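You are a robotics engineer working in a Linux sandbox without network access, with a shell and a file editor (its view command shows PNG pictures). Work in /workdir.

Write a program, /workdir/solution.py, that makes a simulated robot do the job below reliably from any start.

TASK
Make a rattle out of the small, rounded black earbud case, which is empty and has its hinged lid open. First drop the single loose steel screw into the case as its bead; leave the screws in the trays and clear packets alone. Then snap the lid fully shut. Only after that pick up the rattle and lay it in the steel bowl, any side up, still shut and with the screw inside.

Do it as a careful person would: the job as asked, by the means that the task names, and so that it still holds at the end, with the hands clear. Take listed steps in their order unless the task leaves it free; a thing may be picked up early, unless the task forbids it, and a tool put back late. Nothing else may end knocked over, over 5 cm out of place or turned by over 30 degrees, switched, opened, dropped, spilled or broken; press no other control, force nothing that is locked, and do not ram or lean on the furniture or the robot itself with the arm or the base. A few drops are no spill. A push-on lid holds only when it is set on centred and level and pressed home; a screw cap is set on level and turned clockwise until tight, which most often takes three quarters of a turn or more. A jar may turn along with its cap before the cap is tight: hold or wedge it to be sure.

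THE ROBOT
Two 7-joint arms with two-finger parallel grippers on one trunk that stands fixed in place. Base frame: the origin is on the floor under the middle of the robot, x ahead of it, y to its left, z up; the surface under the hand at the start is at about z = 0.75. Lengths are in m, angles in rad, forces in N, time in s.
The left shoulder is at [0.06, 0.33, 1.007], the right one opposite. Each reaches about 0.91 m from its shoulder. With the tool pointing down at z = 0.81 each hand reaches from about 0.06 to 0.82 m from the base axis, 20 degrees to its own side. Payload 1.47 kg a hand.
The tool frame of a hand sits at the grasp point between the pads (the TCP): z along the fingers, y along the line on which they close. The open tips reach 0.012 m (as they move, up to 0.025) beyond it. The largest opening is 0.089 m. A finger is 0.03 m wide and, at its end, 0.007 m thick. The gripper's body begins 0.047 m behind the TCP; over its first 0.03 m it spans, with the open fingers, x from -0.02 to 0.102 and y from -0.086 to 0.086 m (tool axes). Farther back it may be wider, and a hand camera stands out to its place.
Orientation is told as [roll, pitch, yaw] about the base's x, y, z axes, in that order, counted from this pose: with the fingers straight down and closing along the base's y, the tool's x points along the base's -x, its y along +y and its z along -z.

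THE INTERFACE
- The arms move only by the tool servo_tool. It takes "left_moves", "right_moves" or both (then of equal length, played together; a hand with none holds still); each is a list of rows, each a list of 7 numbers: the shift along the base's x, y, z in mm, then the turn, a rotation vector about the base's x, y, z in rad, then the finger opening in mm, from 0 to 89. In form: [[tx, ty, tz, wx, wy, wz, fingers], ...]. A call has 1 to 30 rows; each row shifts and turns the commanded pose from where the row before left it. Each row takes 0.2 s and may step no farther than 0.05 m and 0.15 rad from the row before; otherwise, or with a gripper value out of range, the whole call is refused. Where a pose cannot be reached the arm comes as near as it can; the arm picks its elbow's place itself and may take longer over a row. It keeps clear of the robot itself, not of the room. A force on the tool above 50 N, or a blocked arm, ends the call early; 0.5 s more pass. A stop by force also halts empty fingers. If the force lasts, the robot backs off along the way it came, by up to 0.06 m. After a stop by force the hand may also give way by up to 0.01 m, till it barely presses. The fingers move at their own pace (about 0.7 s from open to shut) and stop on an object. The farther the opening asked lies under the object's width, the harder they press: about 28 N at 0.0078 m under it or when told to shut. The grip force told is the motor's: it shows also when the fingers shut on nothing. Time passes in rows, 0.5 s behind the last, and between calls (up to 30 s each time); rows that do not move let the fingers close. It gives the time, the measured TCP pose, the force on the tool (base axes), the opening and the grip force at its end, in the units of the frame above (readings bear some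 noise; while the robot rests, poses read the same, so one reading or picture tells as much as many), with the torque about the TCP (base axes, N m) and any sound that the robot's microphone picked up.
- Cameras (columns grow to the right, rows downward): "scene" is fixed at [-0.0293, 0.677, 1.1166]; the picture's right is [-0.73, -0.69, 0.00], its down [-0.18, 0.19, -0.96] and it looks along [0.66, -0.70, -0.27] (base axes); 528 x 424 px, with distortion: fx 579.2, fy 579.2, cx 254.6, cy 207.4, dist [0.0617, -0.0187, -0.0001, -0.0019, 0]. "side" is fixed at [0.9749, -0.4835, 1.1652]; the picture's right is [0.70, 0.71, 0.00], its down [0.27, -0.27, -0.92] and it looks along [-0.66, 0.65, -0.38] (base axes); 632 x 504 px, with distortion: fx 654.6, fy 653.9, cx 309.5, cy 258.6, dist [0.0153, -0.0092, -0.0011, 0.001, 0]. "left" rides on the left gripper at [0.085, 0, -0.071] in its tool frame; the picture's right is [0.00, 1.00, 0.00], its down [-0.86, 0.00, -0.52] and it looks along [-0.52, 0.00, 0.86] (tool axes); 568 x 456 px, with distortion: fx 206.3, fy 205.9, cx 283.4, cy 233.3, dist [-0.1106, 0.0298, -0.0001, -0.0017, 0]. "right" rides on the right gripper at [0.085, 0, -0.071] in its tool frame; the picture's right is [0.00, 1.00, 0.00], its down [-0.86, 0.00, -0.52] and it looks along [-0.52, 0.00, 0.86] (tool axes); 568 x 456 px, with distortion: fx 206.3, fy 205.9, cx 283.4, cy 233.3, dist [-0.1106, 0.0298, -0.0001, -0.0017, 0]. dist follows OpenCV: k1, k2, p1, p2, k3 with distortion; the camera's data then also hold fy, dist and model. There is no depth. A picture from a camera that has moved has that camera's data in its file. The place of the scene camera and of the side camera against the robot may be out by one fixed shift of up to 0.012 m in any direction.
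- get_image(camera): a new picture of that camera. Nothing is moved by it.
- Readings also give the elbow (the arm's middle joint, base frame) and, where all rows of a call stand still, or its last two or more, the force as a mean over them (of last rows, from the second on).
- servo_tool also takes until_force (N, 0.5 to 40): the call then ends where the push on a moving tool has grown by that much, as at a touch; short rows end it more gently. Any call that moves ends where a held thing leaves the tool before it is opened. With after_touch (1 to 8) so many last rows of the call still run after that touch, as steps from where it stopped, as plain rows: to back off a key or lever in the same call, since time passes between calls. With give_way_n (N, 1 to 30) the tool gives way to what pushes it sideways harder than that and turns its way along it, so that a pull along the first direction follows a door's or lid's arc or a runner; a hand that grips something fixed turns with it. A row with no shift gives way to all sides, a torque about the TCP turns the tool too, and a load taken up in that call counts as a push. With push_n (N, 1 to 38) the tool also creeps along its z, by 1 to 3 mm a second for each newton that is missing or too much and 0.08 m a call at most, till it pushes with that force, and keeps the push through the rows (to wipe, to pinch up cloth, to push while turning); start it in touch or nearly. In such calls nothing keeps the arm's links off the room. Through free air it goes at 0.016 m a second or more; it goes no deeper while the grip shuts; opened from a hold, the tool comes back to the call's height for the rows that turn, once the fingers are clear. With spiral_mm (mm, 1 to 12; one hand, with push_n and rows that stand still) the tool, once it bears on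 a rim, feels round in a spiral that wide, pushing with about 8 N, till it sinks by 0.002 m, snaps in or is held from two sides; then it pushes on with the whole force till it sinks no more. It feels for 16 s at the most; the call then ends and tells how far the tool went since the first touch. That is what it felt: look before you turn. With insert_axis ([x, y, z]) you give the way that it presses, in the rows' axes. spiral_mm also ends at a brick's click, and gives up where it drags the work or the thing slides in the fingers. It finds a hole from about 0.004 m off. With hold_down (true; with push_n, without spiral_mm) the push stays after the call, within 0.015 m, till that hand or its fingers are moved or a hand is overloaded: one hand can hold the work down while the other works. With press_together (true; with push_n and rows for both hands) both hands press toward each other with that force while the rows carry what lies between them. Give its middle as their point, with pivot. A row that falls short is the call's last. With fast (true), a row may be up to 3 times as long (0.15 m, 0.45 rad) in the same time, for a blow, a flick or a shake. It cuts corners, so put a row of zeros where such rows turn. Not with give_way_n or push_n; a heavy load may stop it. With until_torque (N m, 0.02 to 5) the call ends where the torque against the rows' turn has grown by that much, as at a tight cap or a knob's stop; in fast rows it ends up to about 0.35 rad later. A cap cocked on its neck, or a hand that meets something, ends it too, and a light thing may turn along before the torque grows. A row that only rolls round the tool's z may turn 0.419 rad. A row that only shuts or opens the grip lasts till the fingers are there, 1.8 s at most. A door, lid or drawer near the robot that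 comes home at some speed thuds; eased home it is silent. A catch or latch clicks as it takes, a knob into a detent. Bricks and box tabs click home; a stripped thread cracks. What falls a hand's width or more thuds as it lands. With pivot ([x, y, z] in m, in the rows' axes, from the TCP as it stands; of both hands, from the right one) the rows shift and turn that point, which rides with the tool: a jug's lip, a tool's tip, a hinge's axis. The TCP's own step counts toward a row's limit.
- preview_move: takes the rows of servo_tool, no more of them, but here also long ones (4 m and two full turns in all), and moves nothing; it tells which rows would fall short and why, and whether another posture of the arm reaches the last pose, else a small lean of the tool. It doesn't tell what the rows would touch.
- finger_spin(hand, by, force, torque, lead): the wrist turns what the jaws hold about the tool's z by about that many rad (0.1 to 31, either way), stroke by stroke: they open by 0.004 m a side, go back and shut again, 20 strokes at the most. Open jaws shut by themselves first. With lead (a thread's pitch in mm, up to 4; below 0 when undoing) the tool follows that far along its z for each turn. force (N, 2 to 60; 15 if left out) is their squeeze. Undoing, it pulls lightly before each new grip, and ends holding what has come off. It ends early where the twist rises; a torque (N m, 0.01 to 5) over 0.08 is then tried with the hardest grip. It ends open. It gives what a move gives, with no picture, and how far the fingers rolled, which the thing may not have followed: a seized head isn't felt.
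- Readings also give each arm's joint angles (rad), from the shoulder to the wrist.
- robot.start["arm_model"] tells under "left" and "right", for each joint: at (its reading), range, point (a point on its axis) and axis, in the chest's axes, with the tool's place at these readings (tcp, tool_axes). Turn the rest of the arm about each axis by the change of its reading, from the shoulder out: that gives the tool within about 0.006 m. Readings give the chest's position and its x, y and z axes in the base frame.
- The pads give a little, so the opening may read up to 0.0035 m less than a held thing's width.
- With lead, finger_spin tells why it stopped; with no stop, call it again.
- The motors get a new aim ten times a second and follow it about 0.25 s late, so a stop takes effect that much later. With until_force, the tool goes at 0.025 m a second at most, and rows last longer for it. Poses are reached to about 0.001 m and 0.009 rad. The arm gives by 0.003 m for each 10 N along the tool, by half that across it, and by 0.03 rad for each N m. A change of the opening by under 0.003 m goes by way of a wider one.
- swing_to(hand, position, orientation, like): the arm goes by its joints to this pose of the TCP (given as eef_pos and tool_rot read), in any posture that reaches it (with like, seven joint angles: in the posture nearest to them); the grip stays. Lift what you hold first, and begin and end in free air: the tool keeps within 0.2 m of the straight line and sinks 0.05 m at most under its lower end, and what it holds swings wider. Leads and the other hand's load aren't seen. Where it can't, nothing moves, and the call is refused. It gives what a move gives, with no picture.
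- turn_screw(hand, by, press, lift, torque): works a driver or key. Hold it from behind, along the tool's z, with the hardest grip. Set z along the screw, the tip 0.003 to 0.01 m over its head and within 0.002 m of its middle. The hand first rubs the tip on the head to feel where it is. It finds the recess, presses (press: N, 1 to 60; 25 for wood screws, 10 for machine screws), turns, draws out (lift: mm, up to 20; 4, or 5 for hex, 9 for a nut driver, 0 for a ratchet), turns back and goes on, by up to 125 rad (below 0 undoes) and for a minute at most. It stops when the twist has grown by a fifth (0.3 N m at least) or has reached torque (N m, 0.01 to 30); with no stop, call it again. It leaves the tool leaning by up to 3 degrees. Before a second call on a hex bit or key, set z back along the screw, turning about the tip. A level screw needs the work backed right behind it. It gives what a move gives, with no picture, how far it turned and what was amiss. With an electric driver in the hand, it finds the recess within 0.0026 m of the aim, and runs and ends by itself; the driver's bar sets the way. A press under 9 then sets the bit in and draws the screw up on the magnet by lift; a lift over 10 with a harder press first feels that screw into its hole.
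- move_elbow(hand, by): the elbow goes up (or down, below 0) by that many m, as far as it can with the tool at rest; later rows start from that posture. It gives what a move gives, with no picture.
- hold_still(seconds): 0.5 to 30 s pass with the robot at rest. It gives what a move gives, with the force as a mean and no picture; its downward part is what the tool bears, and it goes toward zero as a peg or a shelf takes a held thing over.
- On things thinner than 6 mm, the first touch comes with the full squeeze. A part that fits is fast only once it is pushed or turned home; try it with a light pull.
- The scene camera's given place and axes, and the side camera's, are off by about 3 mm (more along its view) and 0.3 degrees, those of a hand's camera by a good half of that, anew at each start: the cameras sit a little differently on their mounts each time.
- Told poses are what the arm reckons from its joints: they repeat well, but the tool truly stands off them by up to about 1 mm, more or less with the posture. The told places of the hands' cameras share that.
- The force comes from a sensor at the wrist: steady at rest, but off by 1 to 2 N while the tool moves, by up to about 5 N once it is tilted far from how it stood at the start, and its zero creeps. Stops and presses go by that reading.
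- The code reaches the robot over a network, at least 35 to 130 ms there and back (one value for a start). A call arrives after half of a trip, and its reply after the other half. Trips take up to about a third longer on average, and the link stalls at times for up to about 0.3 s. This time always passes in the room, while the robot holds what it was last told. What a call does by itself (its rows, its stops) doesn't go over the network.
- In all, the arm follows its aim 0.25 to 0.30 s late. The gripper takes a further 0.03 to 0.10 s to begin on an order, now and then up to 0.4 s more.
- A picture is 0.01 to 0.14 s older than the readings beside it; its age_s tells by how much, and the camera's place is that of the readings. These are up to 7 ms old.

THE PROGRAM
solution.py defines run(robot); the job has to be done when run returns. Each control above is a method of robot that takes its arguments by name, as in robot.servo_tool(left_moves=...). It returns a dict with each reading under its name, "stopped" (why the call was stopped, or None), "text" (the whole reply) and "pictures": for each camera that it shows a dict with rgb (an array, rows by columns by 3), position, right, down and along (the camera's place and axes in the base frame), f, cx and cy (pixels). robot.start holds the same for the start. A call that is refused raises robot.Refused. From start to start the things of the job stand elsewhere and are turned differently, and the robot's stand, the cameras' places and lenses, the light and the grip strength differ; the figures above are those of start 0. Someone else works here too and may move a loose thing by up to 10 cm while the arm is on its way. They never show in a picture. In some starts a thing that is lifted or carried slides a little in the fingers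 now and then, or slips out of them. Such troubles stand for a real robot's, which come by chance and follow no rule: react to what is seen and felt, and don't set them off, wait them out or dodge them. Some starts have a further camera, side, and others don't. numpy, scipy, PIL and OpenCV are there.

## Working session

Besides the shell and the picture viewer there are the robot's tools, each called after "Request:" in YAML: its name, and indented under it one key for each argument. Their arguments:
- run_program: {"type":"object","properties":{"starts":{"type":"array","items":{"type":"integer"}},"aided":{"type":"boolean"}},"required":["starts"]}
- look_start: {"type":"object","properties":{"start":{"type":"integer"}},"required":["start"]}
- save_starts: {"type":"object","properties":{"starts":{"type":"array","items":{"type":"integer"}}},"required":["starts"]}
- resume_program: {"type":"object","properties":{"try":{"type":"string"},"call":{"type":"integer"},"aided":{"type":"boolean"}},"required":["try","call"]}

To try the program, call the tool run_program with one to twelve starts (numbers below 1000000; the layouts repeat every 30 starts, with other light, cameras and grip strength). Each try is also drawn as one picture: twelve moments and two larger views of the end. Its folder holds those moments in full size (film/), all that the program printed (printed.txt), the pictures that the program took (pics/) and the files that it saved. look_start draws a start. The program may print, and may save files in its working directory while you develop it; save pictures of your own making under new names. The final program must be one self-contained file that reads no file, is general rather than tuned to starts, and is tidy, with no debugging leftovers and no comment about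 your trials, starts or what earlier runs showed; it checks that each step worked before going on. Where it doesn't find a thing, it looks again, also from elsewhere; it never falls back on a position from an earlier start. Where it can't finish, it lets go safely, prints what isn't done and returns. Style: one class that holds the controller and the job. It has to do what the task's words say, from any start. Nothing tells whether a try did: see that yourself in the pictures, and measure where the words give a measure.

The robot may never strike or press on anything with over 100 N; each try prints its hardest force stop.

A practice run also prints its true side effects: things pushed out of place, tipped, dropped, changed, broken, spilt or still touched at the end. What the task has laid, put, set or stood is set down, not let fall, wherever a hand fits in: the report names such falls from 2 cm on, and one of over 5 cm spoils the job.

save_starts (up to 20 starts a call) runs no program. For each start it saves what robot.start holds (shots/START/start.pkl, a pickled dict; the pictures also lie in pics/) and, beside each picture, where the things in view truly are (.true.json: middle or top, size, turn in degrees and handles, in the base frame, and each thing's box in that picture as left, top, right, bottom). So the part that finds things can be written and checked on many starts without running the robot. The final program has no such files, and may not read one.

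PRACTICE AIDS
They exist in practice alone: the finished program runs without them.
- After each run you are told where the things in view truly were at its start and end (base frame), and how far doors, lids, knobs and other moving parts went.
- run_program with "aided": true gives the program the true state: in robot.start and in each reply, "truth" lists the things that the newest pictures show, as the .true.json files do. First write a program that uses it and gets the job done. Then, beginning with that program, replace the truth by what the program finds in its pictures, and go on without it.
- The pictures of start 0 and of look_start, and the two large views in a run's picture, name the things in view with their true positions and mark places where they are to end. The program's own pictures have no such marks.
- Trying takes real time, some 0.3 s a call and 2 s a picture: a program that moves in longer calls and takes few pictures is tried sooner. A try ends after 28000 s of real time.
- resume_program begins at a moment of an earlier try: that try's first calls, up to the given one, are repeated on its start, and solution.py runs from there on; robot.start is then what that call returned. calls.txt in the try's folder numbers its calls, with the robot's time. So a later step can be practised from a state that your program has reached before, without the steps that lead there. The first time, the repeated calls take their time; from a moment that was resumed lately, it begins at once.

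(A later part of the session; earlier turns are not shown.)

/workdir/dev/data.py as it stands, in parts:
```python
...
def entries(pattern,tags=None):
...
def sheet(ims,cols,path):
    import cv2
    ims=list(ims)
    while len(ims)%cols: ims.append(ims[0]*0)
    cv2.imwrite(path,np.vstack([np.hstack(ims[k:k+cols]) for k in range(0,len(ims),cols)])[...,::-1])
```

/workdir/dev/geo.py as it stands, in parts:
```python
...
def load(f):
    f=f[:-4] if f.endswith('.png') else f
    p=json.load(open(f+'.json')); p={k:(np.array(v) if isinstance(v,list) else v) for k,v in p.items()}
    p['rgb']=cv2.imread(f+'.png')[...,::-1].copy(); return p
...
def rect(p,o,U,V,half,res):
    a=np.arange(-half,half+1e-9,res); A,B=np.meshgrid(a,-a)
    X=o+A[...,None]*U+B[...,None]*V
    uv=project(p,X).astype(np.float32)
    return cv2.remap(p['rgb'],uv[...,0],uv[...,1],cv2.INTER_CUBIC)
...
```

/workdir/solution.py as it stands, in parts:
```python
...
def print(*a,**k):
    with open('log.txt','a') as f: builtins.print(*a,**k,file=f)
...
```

View /workdir/pics/a.png

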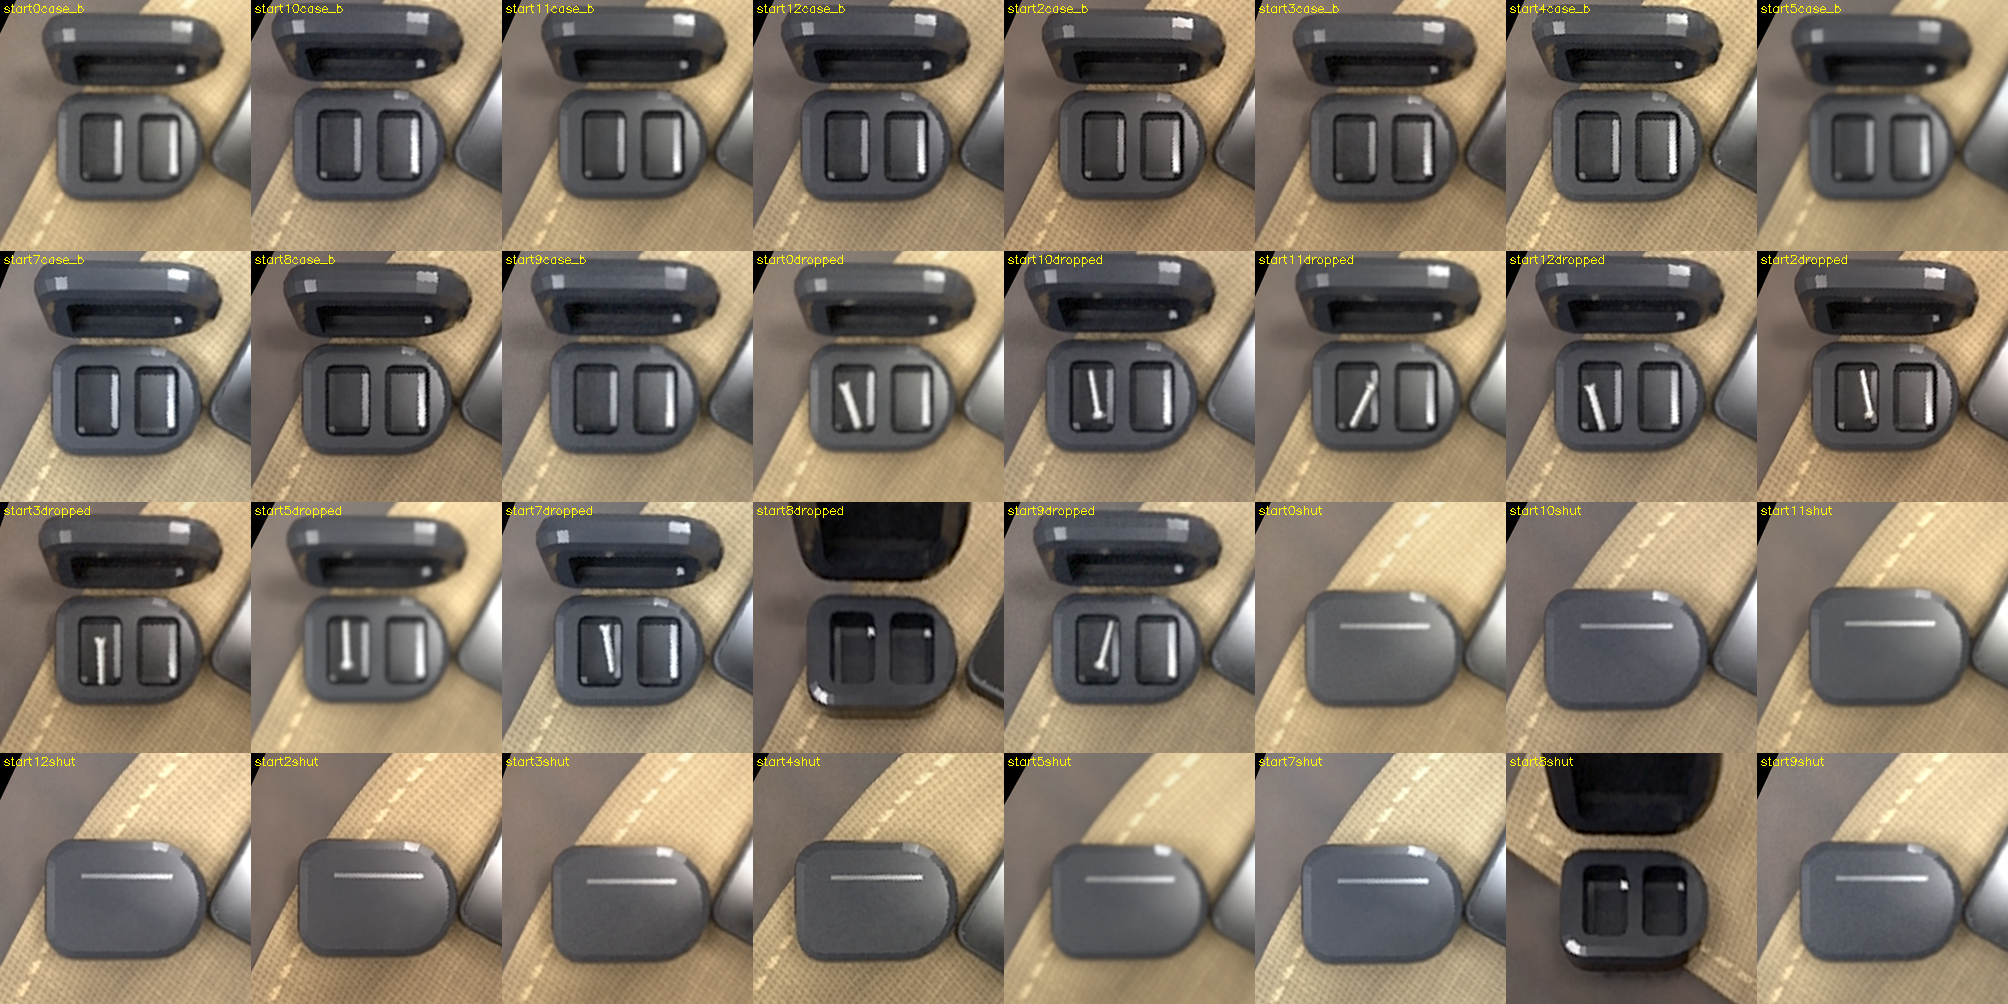

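View /workdir/pics/b.png

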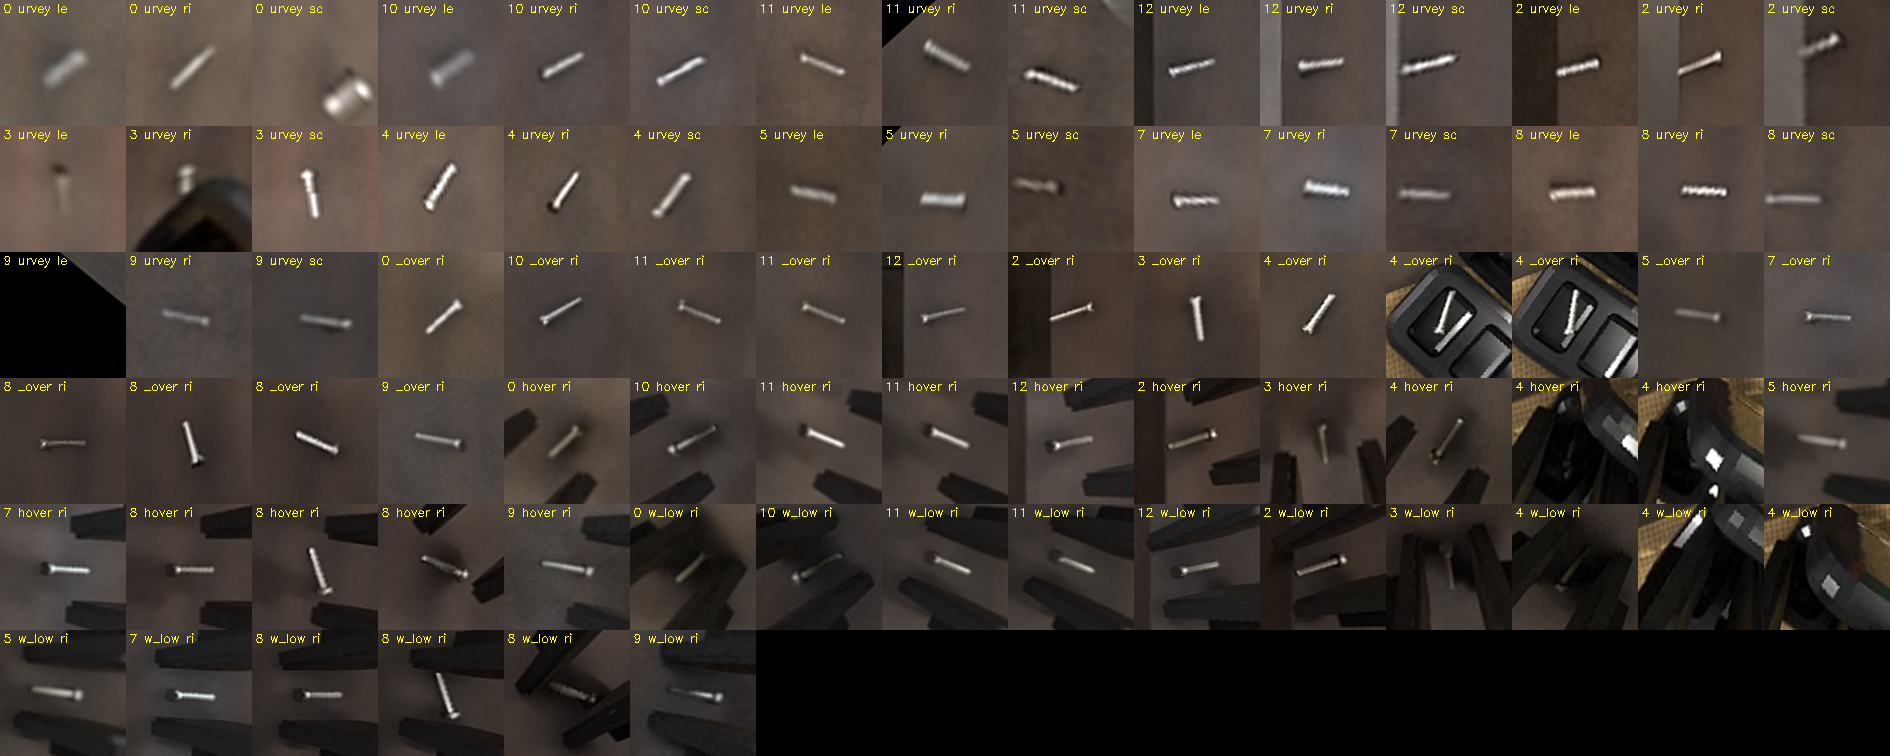

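```bash
cd /workdir && ls && cat dev/base.py && cat dev/e3.py
```

```text
dev
pics
runs
shots
solution.py
start0
truth.py
import numpy as np, cv2, math
from scipy.spatial.transform import Rotation as Rot
R0=np.diag([-1.,1.,-1.])
def tool(yaw,pitch=0.,roll=0.):
    return Rot.from_euler('xyz',[roll,pitch,yaw]).as_matrix()@R0
class B:
    def __init__(s,robot):
        s.r=robot; s.last=robot.start; s.gap={h:min(89.,robot.start[h+'_finger_gap']*1000) for h in('left','right')}
        s.cmd={h:s.pose(h) for h in ('left','right')}; s.n=0
        s.T={}; s.upd(robot.start)
    def upd(s,r):
        for t in r.get('truth',[]): s.T[t['name']]=t
    def pose(s,h):
        return np.array(s.last[h+'_eef_pos']), Rot.from_euler('xyz',s.last[h+'_tool_rot']).as_matrix()@R0
    def rows(s,h,p,R=None,gap=None,step=0.04,turn=0.14):
        p0,Ra=s.cmd[h]
        R=Ra if R is None else R
        d=np.array(p)-p0; w=Rot.from_matrix(R@Ra.T).as_rotvec()
        n=max(1,math.ceil(np.linalg.norm(d)/step),math.ceil(np.linalg.norm(w)/turn))
        if gap is not None: s.gap[h]=gap
        s.cmd[h]=(np.array(p,float),R)
        return [list(map(float,[*(d/n*1000),*(w/n),s.gap[h]]))]*n
    def send(s,h,rows,**k):
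        for i in range(0,len(rows),30):
            s.last=s.r.servo_tool(**{h+'_moves':rows[i:i+30]},**k); s.n+=1
            if s.last['stopped']:
                s.cmd[h]=(s.pose(h)[0],s.cmd[h][1]); break
        s.upd(s.last)
        return s.last
    def move(s,h,p,R=None,gap=None,step=0.04,turn=0.14,**k):
        r=s.send(h,s.rows(h,p,R,gap,step,turn),**k)
        s.say(h,p)
        return r
    def say(s,h,p=None):
        r=s.last
        extra=[l for l in r['text'].split('\n') if not l.startswith(('clock','left_','right_','chest','left joints','right joints','truth'))]
        print(s.n,h[0],r['clock'],r[h+'_eef_pos'],'err',None if p is None else np.round(1000*(np.array(r[h+'_eef_pos'])-p),1),r[h+'_tool_rot'],'F',r[h+'_wrist_force'],'gap',r[h+'_finger_gap'],r[h+'_grip_force'],[e[:150] for e in extra])
    def grip(s,h,g):
        s.gap[h]=g
        s.send(h,[[0,0,0,0,0,0,g]]); s.say(h)
    def pic(s,*cs):
        for c in cs:
            r=s.r.get_image(camera=c); s.n+=1; s.upd(r)
        return r
    def tr(s):
        T=s.T
        print('   T screw',T['screw']['centre'],T['screw']['yaw'],T['screw']['tilt'],'case',T['earbud case']['centre'],T['earbud case']['yaw'],T['earbud case']['tilt'],'lid',T['earbud case lid']['now'],'bowl',T['steel bowl']['centre'])
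def wrap(a,lo,per=2*math.pi): return lo+(a-lo)%per
import pickle
SH={'left':np.array([0.06,0.33]),'right':np.array([0.06,-0.33])}; SG={'left':1,'right':-1}
Z=np.array([0,0,1.]); rad=math.radians
def fw(a): return np.array([math.cos(a),math.sin(a),0])
class J(B):
    def __init__(s,robot):
        super().__init__(robot); s.yaw={'left':0.,'right':0.}; s.log=[]; s.prev=None
    def az(s,h,p): d=p[:2]-SH[h]; return math.atan2(d[1],d[0])
    def half(s,h,p,a):
        az=s.az(h,p); return az+SG[h]*wrap(SG[h]*(a-az),rad(15),math.pi)
    def go(s,h,p,yaw=None,gap=None,step=0.04,quiet=True,**k):
        yaw=s.yaw[h] if yaw is None else yaw
        d=np.array(p)-s.cmd[h][0]; w=yaw-s.yaw[h]
        n=max(1,math.ceil(np.linalg.norm(d)/step),math.ceil(abs(w)/0.145))
        if gap is not None: s.gap[h]=gap
        s.cmd[h]=(np.array(p,float),tool(yaw)); s.yaw[h]=yaw
        r=s.send(h,[list(map(float,[*(d/n*1000),0,0,w/n,s.gap[h]]))]*n,**k)
        extra=[l for l in r['text'].split('\n') if not l.startswith(('clock','left_','right_','chest','left joints','right joints','truth'))]
        if not quiet or extra or np.linalg.norm(s.pose(h)[0]-p)>0.003: s.say(h,p)
        s.watch(); return r
    def watch(s):
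        T=s.T; cur={k:np.array(T[k]['centre']) for k in T if k in('screw','earbud case','steel bowl')}
        s.prev=cur
    def shot(s,tag,*cs):
        for c in cs:
            if c not in s.r.start['pictures']: continue
            r=s.pic(c); p=r['pictures'][c]
            s.log.append(dict(tag=tag,cam=c,position=p['position'],clock=s.last['clock'],gap=s.gap.get(c),T={k:v for k,v in s.T.items() if k in('screw','earbud case','steel bowl','earbud case lid')}))
        pickle.dump(s.log,open('log.pkl','wb'))
        print(tag,s.n,s.last['clock'],end=''); s.tr()
    def over(s,h,p,turn,z=0.85,gap=None):
        yaw=s.az(h,p)+SG[h]*rad(turn)
        s.go(h,np.array([p[0],p[1],z])+0.085*fw(yaw),yaw,gap)
    def P(s,n): p=np.array(s.T[n]['centre']); p[2]=0; return p
    def park(s,h): s.go(h,[0.36,0.42*SG[h],1.0],0.)
    def best(s,*ps): return min(SH,key=lambda h:max(np.linalg.norm(p[:2]-SH[h]) for p in ps))
def run(robot):
    b=J(robot); T=b.T
    b.go('left',[0.49,0.21,0.95],0.); b.go('right',[0.49,-0.17,0.95],0.)
    b.shot('survey','left','right','scene')
    h=b.best(b.P('screw'),b.P('earbud case')); o='left' if h=='right' else 'right'
    b.park(o)
    b.over(h,b.P('earbud case'),180); b.shot('case_a',h)
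    b.over(h,b.P('earbud case'),90); b.shot('case_b',h)
    for attempt in range(3):
        b.over(h,b.P('screw'),90,gap=20); b.shot('screw_over',h)
        for k in range(3):
            sc=b.P('screw'); y=b.half(h,sc,rad(T['screw']['yaw']))
            b.go(h,sc+0.85*Z,y); b.go(h,sc+0.80*Z); b.shot('screw_hover',h)
            if np.linalg.norm(b.P('screw')-sc)<0.003: break
            print('SCREW MOVED'); b.go(h,sc+0.85*Z)
        b.go(h,sc+0.783*Z)
        b.go(h,sc+0.765*Z,step=0.003,until_force=2)
        p=b.pose(h)[0]; b.go(h,sc+(p[2]+0.0005)*Z); b.shot('screw_low',h)
        b.grip(h,0); b.go(h,sc+0.80*Z,step=0.01); b.go(h,sc+0.85*Z,step=0.02,quiet=False); b.shot('screw_held',h)
        if b.last[h+'_finger_gap']<0.001: print('SCREW LOST'); continue
        b.over(h,b.P('earbud case'),90); b.shot('case_c',h)
        for k in range(3):
            c=b.P('earbud case'); a=rad(T['earbud case']['yaw']); U=fw(a); V=fw(a+math.pi/2)
            w=c-0.0108*U
            b.go(h,w+0.85*Z,b.half(h,c,a+math.pi/2),quiet=False); b.shot('drop_hover',h)
            if np.linalg.norm(b.P('earbud case')-c)<0.003: break
            print('CASE MOVED')
        if b.last[h+'_finger_gap']<0.001: print('SCREW LOST'); continue
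        top=T['earbud case']['centre'][2]+0.008
        b.go(h,w+(top+0.04)*Z); b.go(h,w+(top+0.028)*Z,step=0.004,until_force=2,quiet=False)
        b.grip(h,13); b.go(h,w+0.85*Z,step=0.02)
        b.over(h,b.P('earbud case'),90,gap=0); b.shot('dropped',h)
        if np.linalg.norm(b.P('screw')-b.P('earbud case'))<0.02: break
    c=b.P('earbud case'); a=rad(T['earbud case']['yaw']); U=fw(a); V=fw(a+math.pi/2); top=T['earbud case']['centre'][2]+0.008
    b.go(h,c+0.055*V+0.85*Z,b.half(h,c,a)); b.shot('lid_hover',h)
    b.go(h,c+0.055*V+(top+0.054)*Z,step=0.01)
    rows=[]
    for v,z in ((0.01,0.029),(0.002,0.027),(-0.002,0.02),(-0.002,0.014)): rows+=b.rows(h,c+v*V+(top+z+0.025)*Z,step=0.005)
    b.send(h,rows); b.say(h); b.shot('swept',h)
    b.go(h,c-0.002*V+(top+0.028)*Z,step=0.002,until_force=2.5,quiet=False)
    b.go(h,b.pose(h)[0]*[1,1,0]+0.85*Z,step=0.02)
    b.over(h,b.P('earbud case'),90); b.shot('shut',h,'scene')
    h2=b.best(b.P('steel bowl'),b.P('earbud case'))
    if h2!=h:
        b.go(h,b.cmd[h][0]+0.08*Z); b.park(h); h=h2
    for attempt in range(3):
        b.over(h,b.P('earbud case'),110,gap=66); b.shot('shut_over',h)
        for k in range(3):
            c=b.P('earbud case'); a=rad(T['earbud case']['yaw']); U=fw(a); base=T['earbud case']['centre'][2]-0.008
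            y=b.half(h,c,a); b.go(h,c+0.85*Z,y); b.go(h,c-0.002*U+0.82*Z); b.shot('pick_hover',h)
            if np.linalg.norm(b.P('earbud case')-c)<0.003: break
            print('CASE MOVED')
        b.go(h,c-0.002*U+(base+0.027)*Z,step=0.008,until_force=4,quiet=False)
        b.grip(h,0); b.shot('gripped',h)
        b.go(h,c-0.002*U+0.85*Z,step=0.015,quiet=False); b.shot('lifted',h)
        bw=b.P('steel bowl'); b.over(h,bw,110); b.say(h); b.shot('bowl_over',h)
        if b.last[h+'_finger_gap']<0.02: print('CASE LOST'); continue
        for k in range(3):
            bw=b.P('steel bowl'); b.go(h,bw+0.85*Z); b.shot('bowl_hover',h)
            if np.linalg.norm(b.P('steel bowl')-bw)<0.003: break
            print('BOWL MOVED')
        if b.last[h+'_finger_gap']<0.02: print('CASE LOST'); continue
        b.go(h,bw+0.795*Z,step=0.015); b.go(h,bw+0.765*Z,step=0.004,until_force=2.5,quiet=False); b.shot('in_bowl',h)
        b.grip(h,50); b.shot('released',h); b.go(h,bw+0.85*Z,step=0.015,quiet=False)
        b.over(h,bw,110,z=0.87); b.shot('final',h,'scene')
        break
```

```bash
cd /workdir && cat dev/geo.py dev/data.py truth.py dev/mont.py dev/crop.py; ls runs; ls shots/0 shots/0/pics; cat shots/0/pics/000_left.true.json | head -60
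```

```text
import json,cv2,numpy as np
def load(f):
    f=f[:-4] if f.endswith('.png') else f
    p=json.load(open(f+'.json')); p={k:(np.array(v) if isinstance(v,list) else v) for k,v in p.items()}
    p['rgb']=cv2.imread(f+'.png')[...,::-1].copy(); return p
def project(p,X):
    d=np.asarray(X,float)-p['position']
    z=d@p['along']; x=d@p['right']/z; y=d@p['down']/z
    k1,k2,p1,p2,k3=p['dist']; r2=x*x+y*y; g=1+r2*(k1+r2*(k2+r2*k3))
    return np.stack([p['cx']+p['f']*(x*g+2*p1*x*y+p2*(r2+2*x*x)),p['cy']+p['fy']*(y*g+p1*(r2+2*y*y)+2*p2*x*y)],-1)
def rect(p,o,U,V,half,res):
    a=np.arange(-half,half+1e-9,res); A,B=np.meshgrid(a,-a)
    X=o+A[...,None]*U+B[...,None]*V
    uv=project(p,X).astype(np.float32)
    return cv2.remap(p['rgb'],uv[...,0],uv[...,1],cv2.INTER_CUBIC)
def grid(im,half,res,step=0.01):
    n=im.shape[0]; c=n//2
    for k in range(-int(half/step+1e-6),int(half/step+1e-6)+1):
      for j in range(-int(half/step+1e-6),int(half/step+1e-6)+1):
        cv2.drawMarker(im,(int(c+k*step/res),int(c+j*step/res)),(255,0,0) if k*j==0 else (0,255,0),cv2.MARKER_CROSS,5)
    return im
import glob,pickle,os,json,numpy as np
from geo import load
def entries(pattern,tags=None):
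    out=[]
    for d in sorted(glob.glob('/workdir/runs/'+pattern)):
        if not os.path.exists(d+'/log.pkl'): continue
        L=pickle.load(open(d+'/log.pkl','rb'))
        fs=sorted(f for f in glob.glob(d+'/pics/*.png') if not os.path.basename(f).startswith('000'))
        for e,f in zip(L,fs):
            assert f.endswith(e['cam']+'.png'),(f,e['cam'])
            e['file']=f; e['run']=os.path.basename(d)
            if tags is None or e['tag'] in tags: out.append(e)
    return out
def sheet(ims,cols,path):
    import cv2
    ims=list(ims)
    while len(ims)%cols: ims.append(ims[0]*0)
    cv2.imwrite(path,np.vstack([np.hstack(ims[k:k+cols]) for k in range(0,len(ims),cols)])[...,::-1])
import json,glob,pickle
def truth(i):
    T={}
    for f in glob.glob(f'shots/{i}/pics/*.true.json'):
        for t in json.load(open(f))['things']:
            T.setdefault(t['name'],t)
    return T
def start(i): return pickle.load(open(f'shots/{i}/start.pkl','rb'))
if __name__=='__main__':
  for i in range(30):
    T=truth(i); s=start(i)
    print(i, list(s['pictures']), s['left_eef_pos'], s['right_eef_pos'], s['left_tool_rot'], s['right_tool_rot'])
    for n,t in T.items():
        print('   ',n,{k:v for k,v in t.items() if k not in('name','box','moves','shut_open')})
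import sys,cv2,numpy as np,os,glob
# usage: mont.py out cols scale gamma files...
out,cols,sc,g=sys.argv[1],int(sys.argv[2]),float(sys.argv[3]),float(sys.argv[4])
ims=[]
for f in sys.argv[5:]:
    im=cv2.imread(f); im=cv2.resize(im,(int(568*sc),int(456*sc)),interpolation=cv2.INTER_CUBIC if sc>1 else cv2.INTER_AREA)
    im=(255*(im/255.)**g).astype(np.uint8)
    cv2.putText(im,f.split('/')[-3][:16]+' '+os.path.basename(f)[:-4],(5,18),0,.55,(0,255,255),2); ims.append(im)
while len(ims)%cols: ims.append(ims[0]*0)
cv2.imwrite(out,np.vstack([np.hstack(ims[k:k+cols]) for k in range(0,len(ims),cols)]))
import sys,cv2,numpy as np,os
# usage: crop.py out cols scale gamma x0,y0,x1,y1 files...
out,cols,sc,g=sys.argv[1],int(sys.argv[2]),float(sys.argv[3]),float(sys.argv[4])
x0,y0,x1,y1=map(int,sys.argv[5].split(','))
ims=[]
for f in sys.argv[6:]:
    im=cv2.imread(f)[y0:y1,x0:x1]; im=cv2.resize(im,(int((x1-x0)*sc),int((y1-y0)*sc)),interpolation=cv2.INTER_CUBIC)
    im=(255*(im/255.)**g).astype(np.uint8)
    cv2.putText(im,f.split('/')[-3][:16]+' '+os.path.basename(f)[:-4],(5,18),0,.5,(0,255,255),1); ims.append(im)
while len(ims)%cols: ims.append(ims[0]*0)
cv2.imwrite(out,np.vstack([np.hstack(ims[k:k+cols]) for k in range(0,len(ims),cols)]))
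003_start1
004_start1
005_start0
006_start10
006_start11
006_start12
006_start13
006_start2
006_start3
006_start4
006_start5
006_start6
006_start7
006_start8
006_start9
shots/0:
pics
start.pkl

shots/0/pics:
000_left.json
000_left.png
000_left.true.json
000_right.json
000_right.png
000_right.true.json
000_scene.json
000_scene.png
000_scene.true.json
000_side.json
000_side.png
000_side.true.json
{"time_s": 0.0, "things": [{"name": "screw", "centre": [0.532, 0.034, 0.752], "size": [0.018, 0.006, 0.005], "yaw": 43.0, "tilt": 5, "foot_top_z": [0.749, 0.755]}, {"name": "earbud case", "centre": [0.599, -0.117, 0.76], "size": [0.056, 0.042, 0.015], "yaw": -42.0, "tilt": 2, "foot_top_z": [0.752, 0.769], "box": [175, 248, 198, 268]}, {"name": "earbud case lid", "centre": [0.62, -0.094, 0.789], "handles": [[0.622, -0.094, 0.809]], "moves": "turns", "axis": [-0.74, 0.67, 0.03], "pivot": [0.613, -0.101, 0.768], "now": 100.0, "shut_open": [0.0, 100.0], "box": [193, 262, 200, 269]}, {"name": "steel bowl", "centre": [0.59, 0.33, 0.773], "size": [0.12, 0.117, 0.046], "yaw": 149.0, "tilt": 0, "foot_top_z": [0.75, 0.796], "box": [346, 240, 398, 285]}, {"name": "blanking plate", "centre": [0.654, 0.024, 0.768], "size": [0.058, 0.027, 0.006], "yaw": 180.0, "tilt": 142, "foot_top_z": [0.75, 0.786], "box": [238, 267, 250, 290]}, {"name": "black phone", "centre": [0.699, -0.149, 0.759], "size": [0.072, 0.152, 0.009], "yaw": -71.0, "tilt": 1, "foot_top_z": [0.753, 0.764], "box": [157, 264, 183, 288]}]}
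```

View /workdir/start0/pics/000_scene.png

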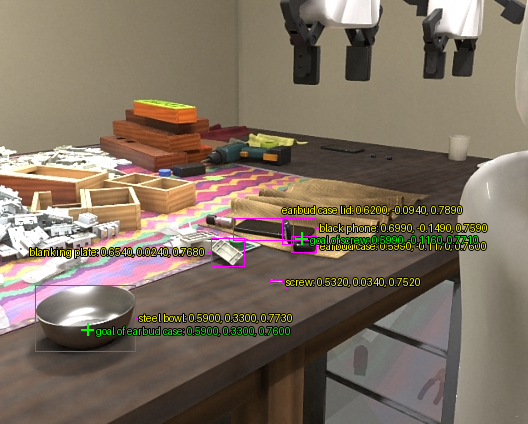

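```bash
cd /workdir && ls runs/006_start2/pics | head -70 | tr '\n' ' '; python dev/mont.py pics/m.png 3 1 0.8 runs/006_start{2,3,5}/pics/*_left.png 2>/dev/null; python - <<'E'
import sys; sys.path.insert(0,'dev')
from data import *
from geo import *
E=[e for e in entries('006_start[2357]',['survey']) if e['cam']!='scene']
sheet([load(e['file'])['rgb'] for e in E[:6]],2,'pics/m.png')
E
```

```text
000_left.json 000_left.png 000_right.json 000_right.png 000_scene.json 000_scene.png 000_side.json 000_side.png 003_left.json 003_left.png 004_right.json 004_right.png 005_scene.json 005_scene.png 009_right.json 009_right.png 011_right.json 011_right.png 013_right.json 013_right.png 017_right.json 017_right.png 021_right.json 021_right.png 026_right.json 026_right.png 029_right.json 029_right.png 031_right.json 031_right.png 038_right.json 038_right.png 040_right.json 040_right.png 044_right.json 044_right.png 049_right.json 049_right.png 050_scene.json 050_scene.png 055_left.json 055_left.png 058_left.json 058_left.png 062_left.json 062_left.png 064_left.json 064_left.png 067_left.json 067_left.png 069_left.json 069_left.png 072_left.json 072_left.png 075_left.json 075_left.png 078_left.json 078_left.png 079_scene.json 079_scene.png 
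```

View /workdir/pics/m.png

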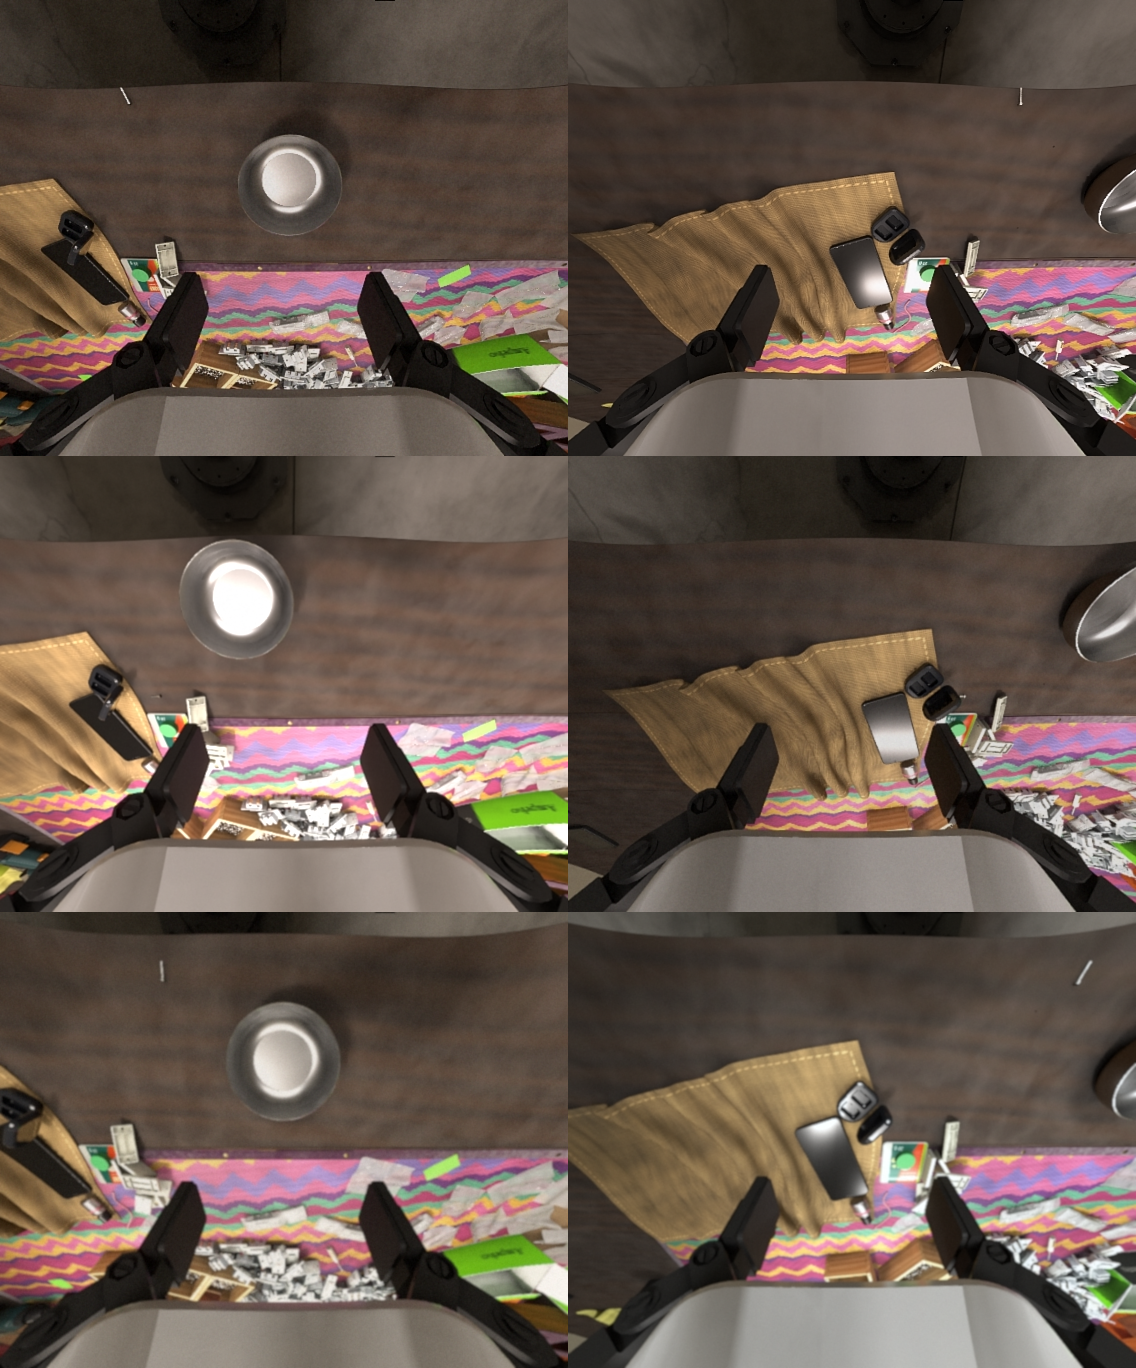

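```bash
cd /workdir && python - <<'E'
import sys; sys.path.insert(0,'dev')
from data import *
from geo import *
ims=[]
for e in entries('00[56]*',['screw_over']):
    p=load(e['file']); t=e['T']['screw']; a=np.radians(t['yaw'])
    U=np.array([np.cos(a),np.sin(a),0]); V=np.array([-U[1],U[0],0])
    im=rect(p,np.array(t['centre']),U,V,0.022,0.0002)
    im=(255*(im/255.)**0.8).astype(np.uint8)
    cv2.putText(im,e['run'][4:],(3,14),0,.5,(255,255,0),1)
    ims.append(im)
sheet(ims,5,'pics/m.png'); print(len(ims))
E
```

```text
22
```

View /workdir/pics/m.png

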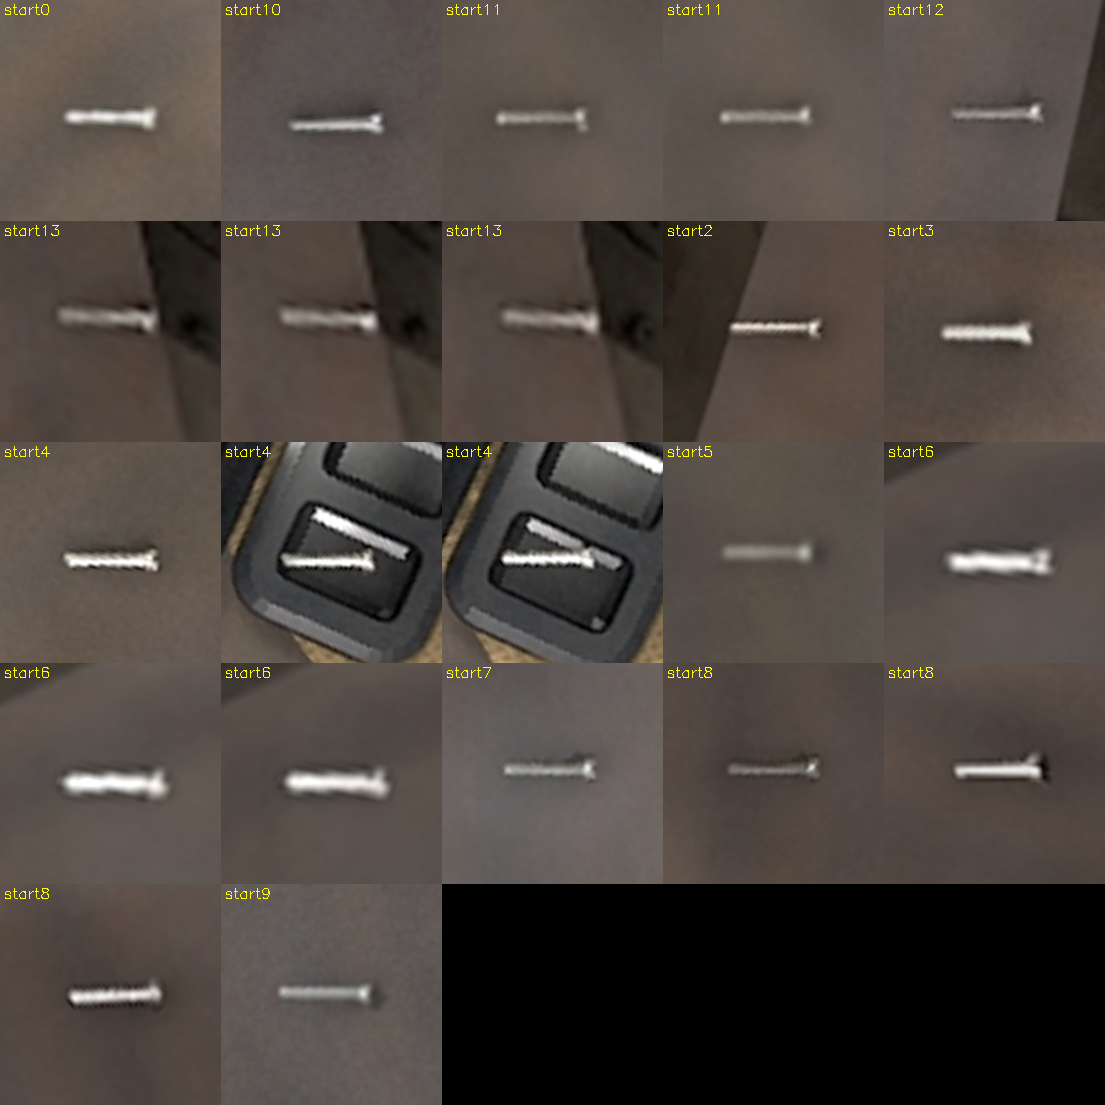

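```bash
cd /workdir && python - <<'E'
import sys; sys.path.insert(0,'dev')
from data import *
from geo import *
ims=[]
for run in ('005_start0','006_start3','006_start5','006_start9'):
  for e in entries(run,['survey','case_a','case_b','shut']):
    if e['cam']=='scene': continue
    p=load(e['file']); t=e['T']['earbud case']; a=np.radians(t['yaw'])
    U=np.array([np.cos(a),np.sin(a),0]); V=np.array([-U[1],U[0],0])
    im=rect(p,np.array(t['centre'])+[0,0,.008]+V*.012,U,V,0.055,0.0004)
    im=(255*(im/255.)**0.6).astype(np.uint8)
    cv2.putText(im,e['run'][4:]+' '+e['tag'],(3,14),0,.5,(255,255,0),1)
    ims.append(im)
sheet(ims,5,'pics/m.png'); print(len(ims))
E
```

```text
20
```

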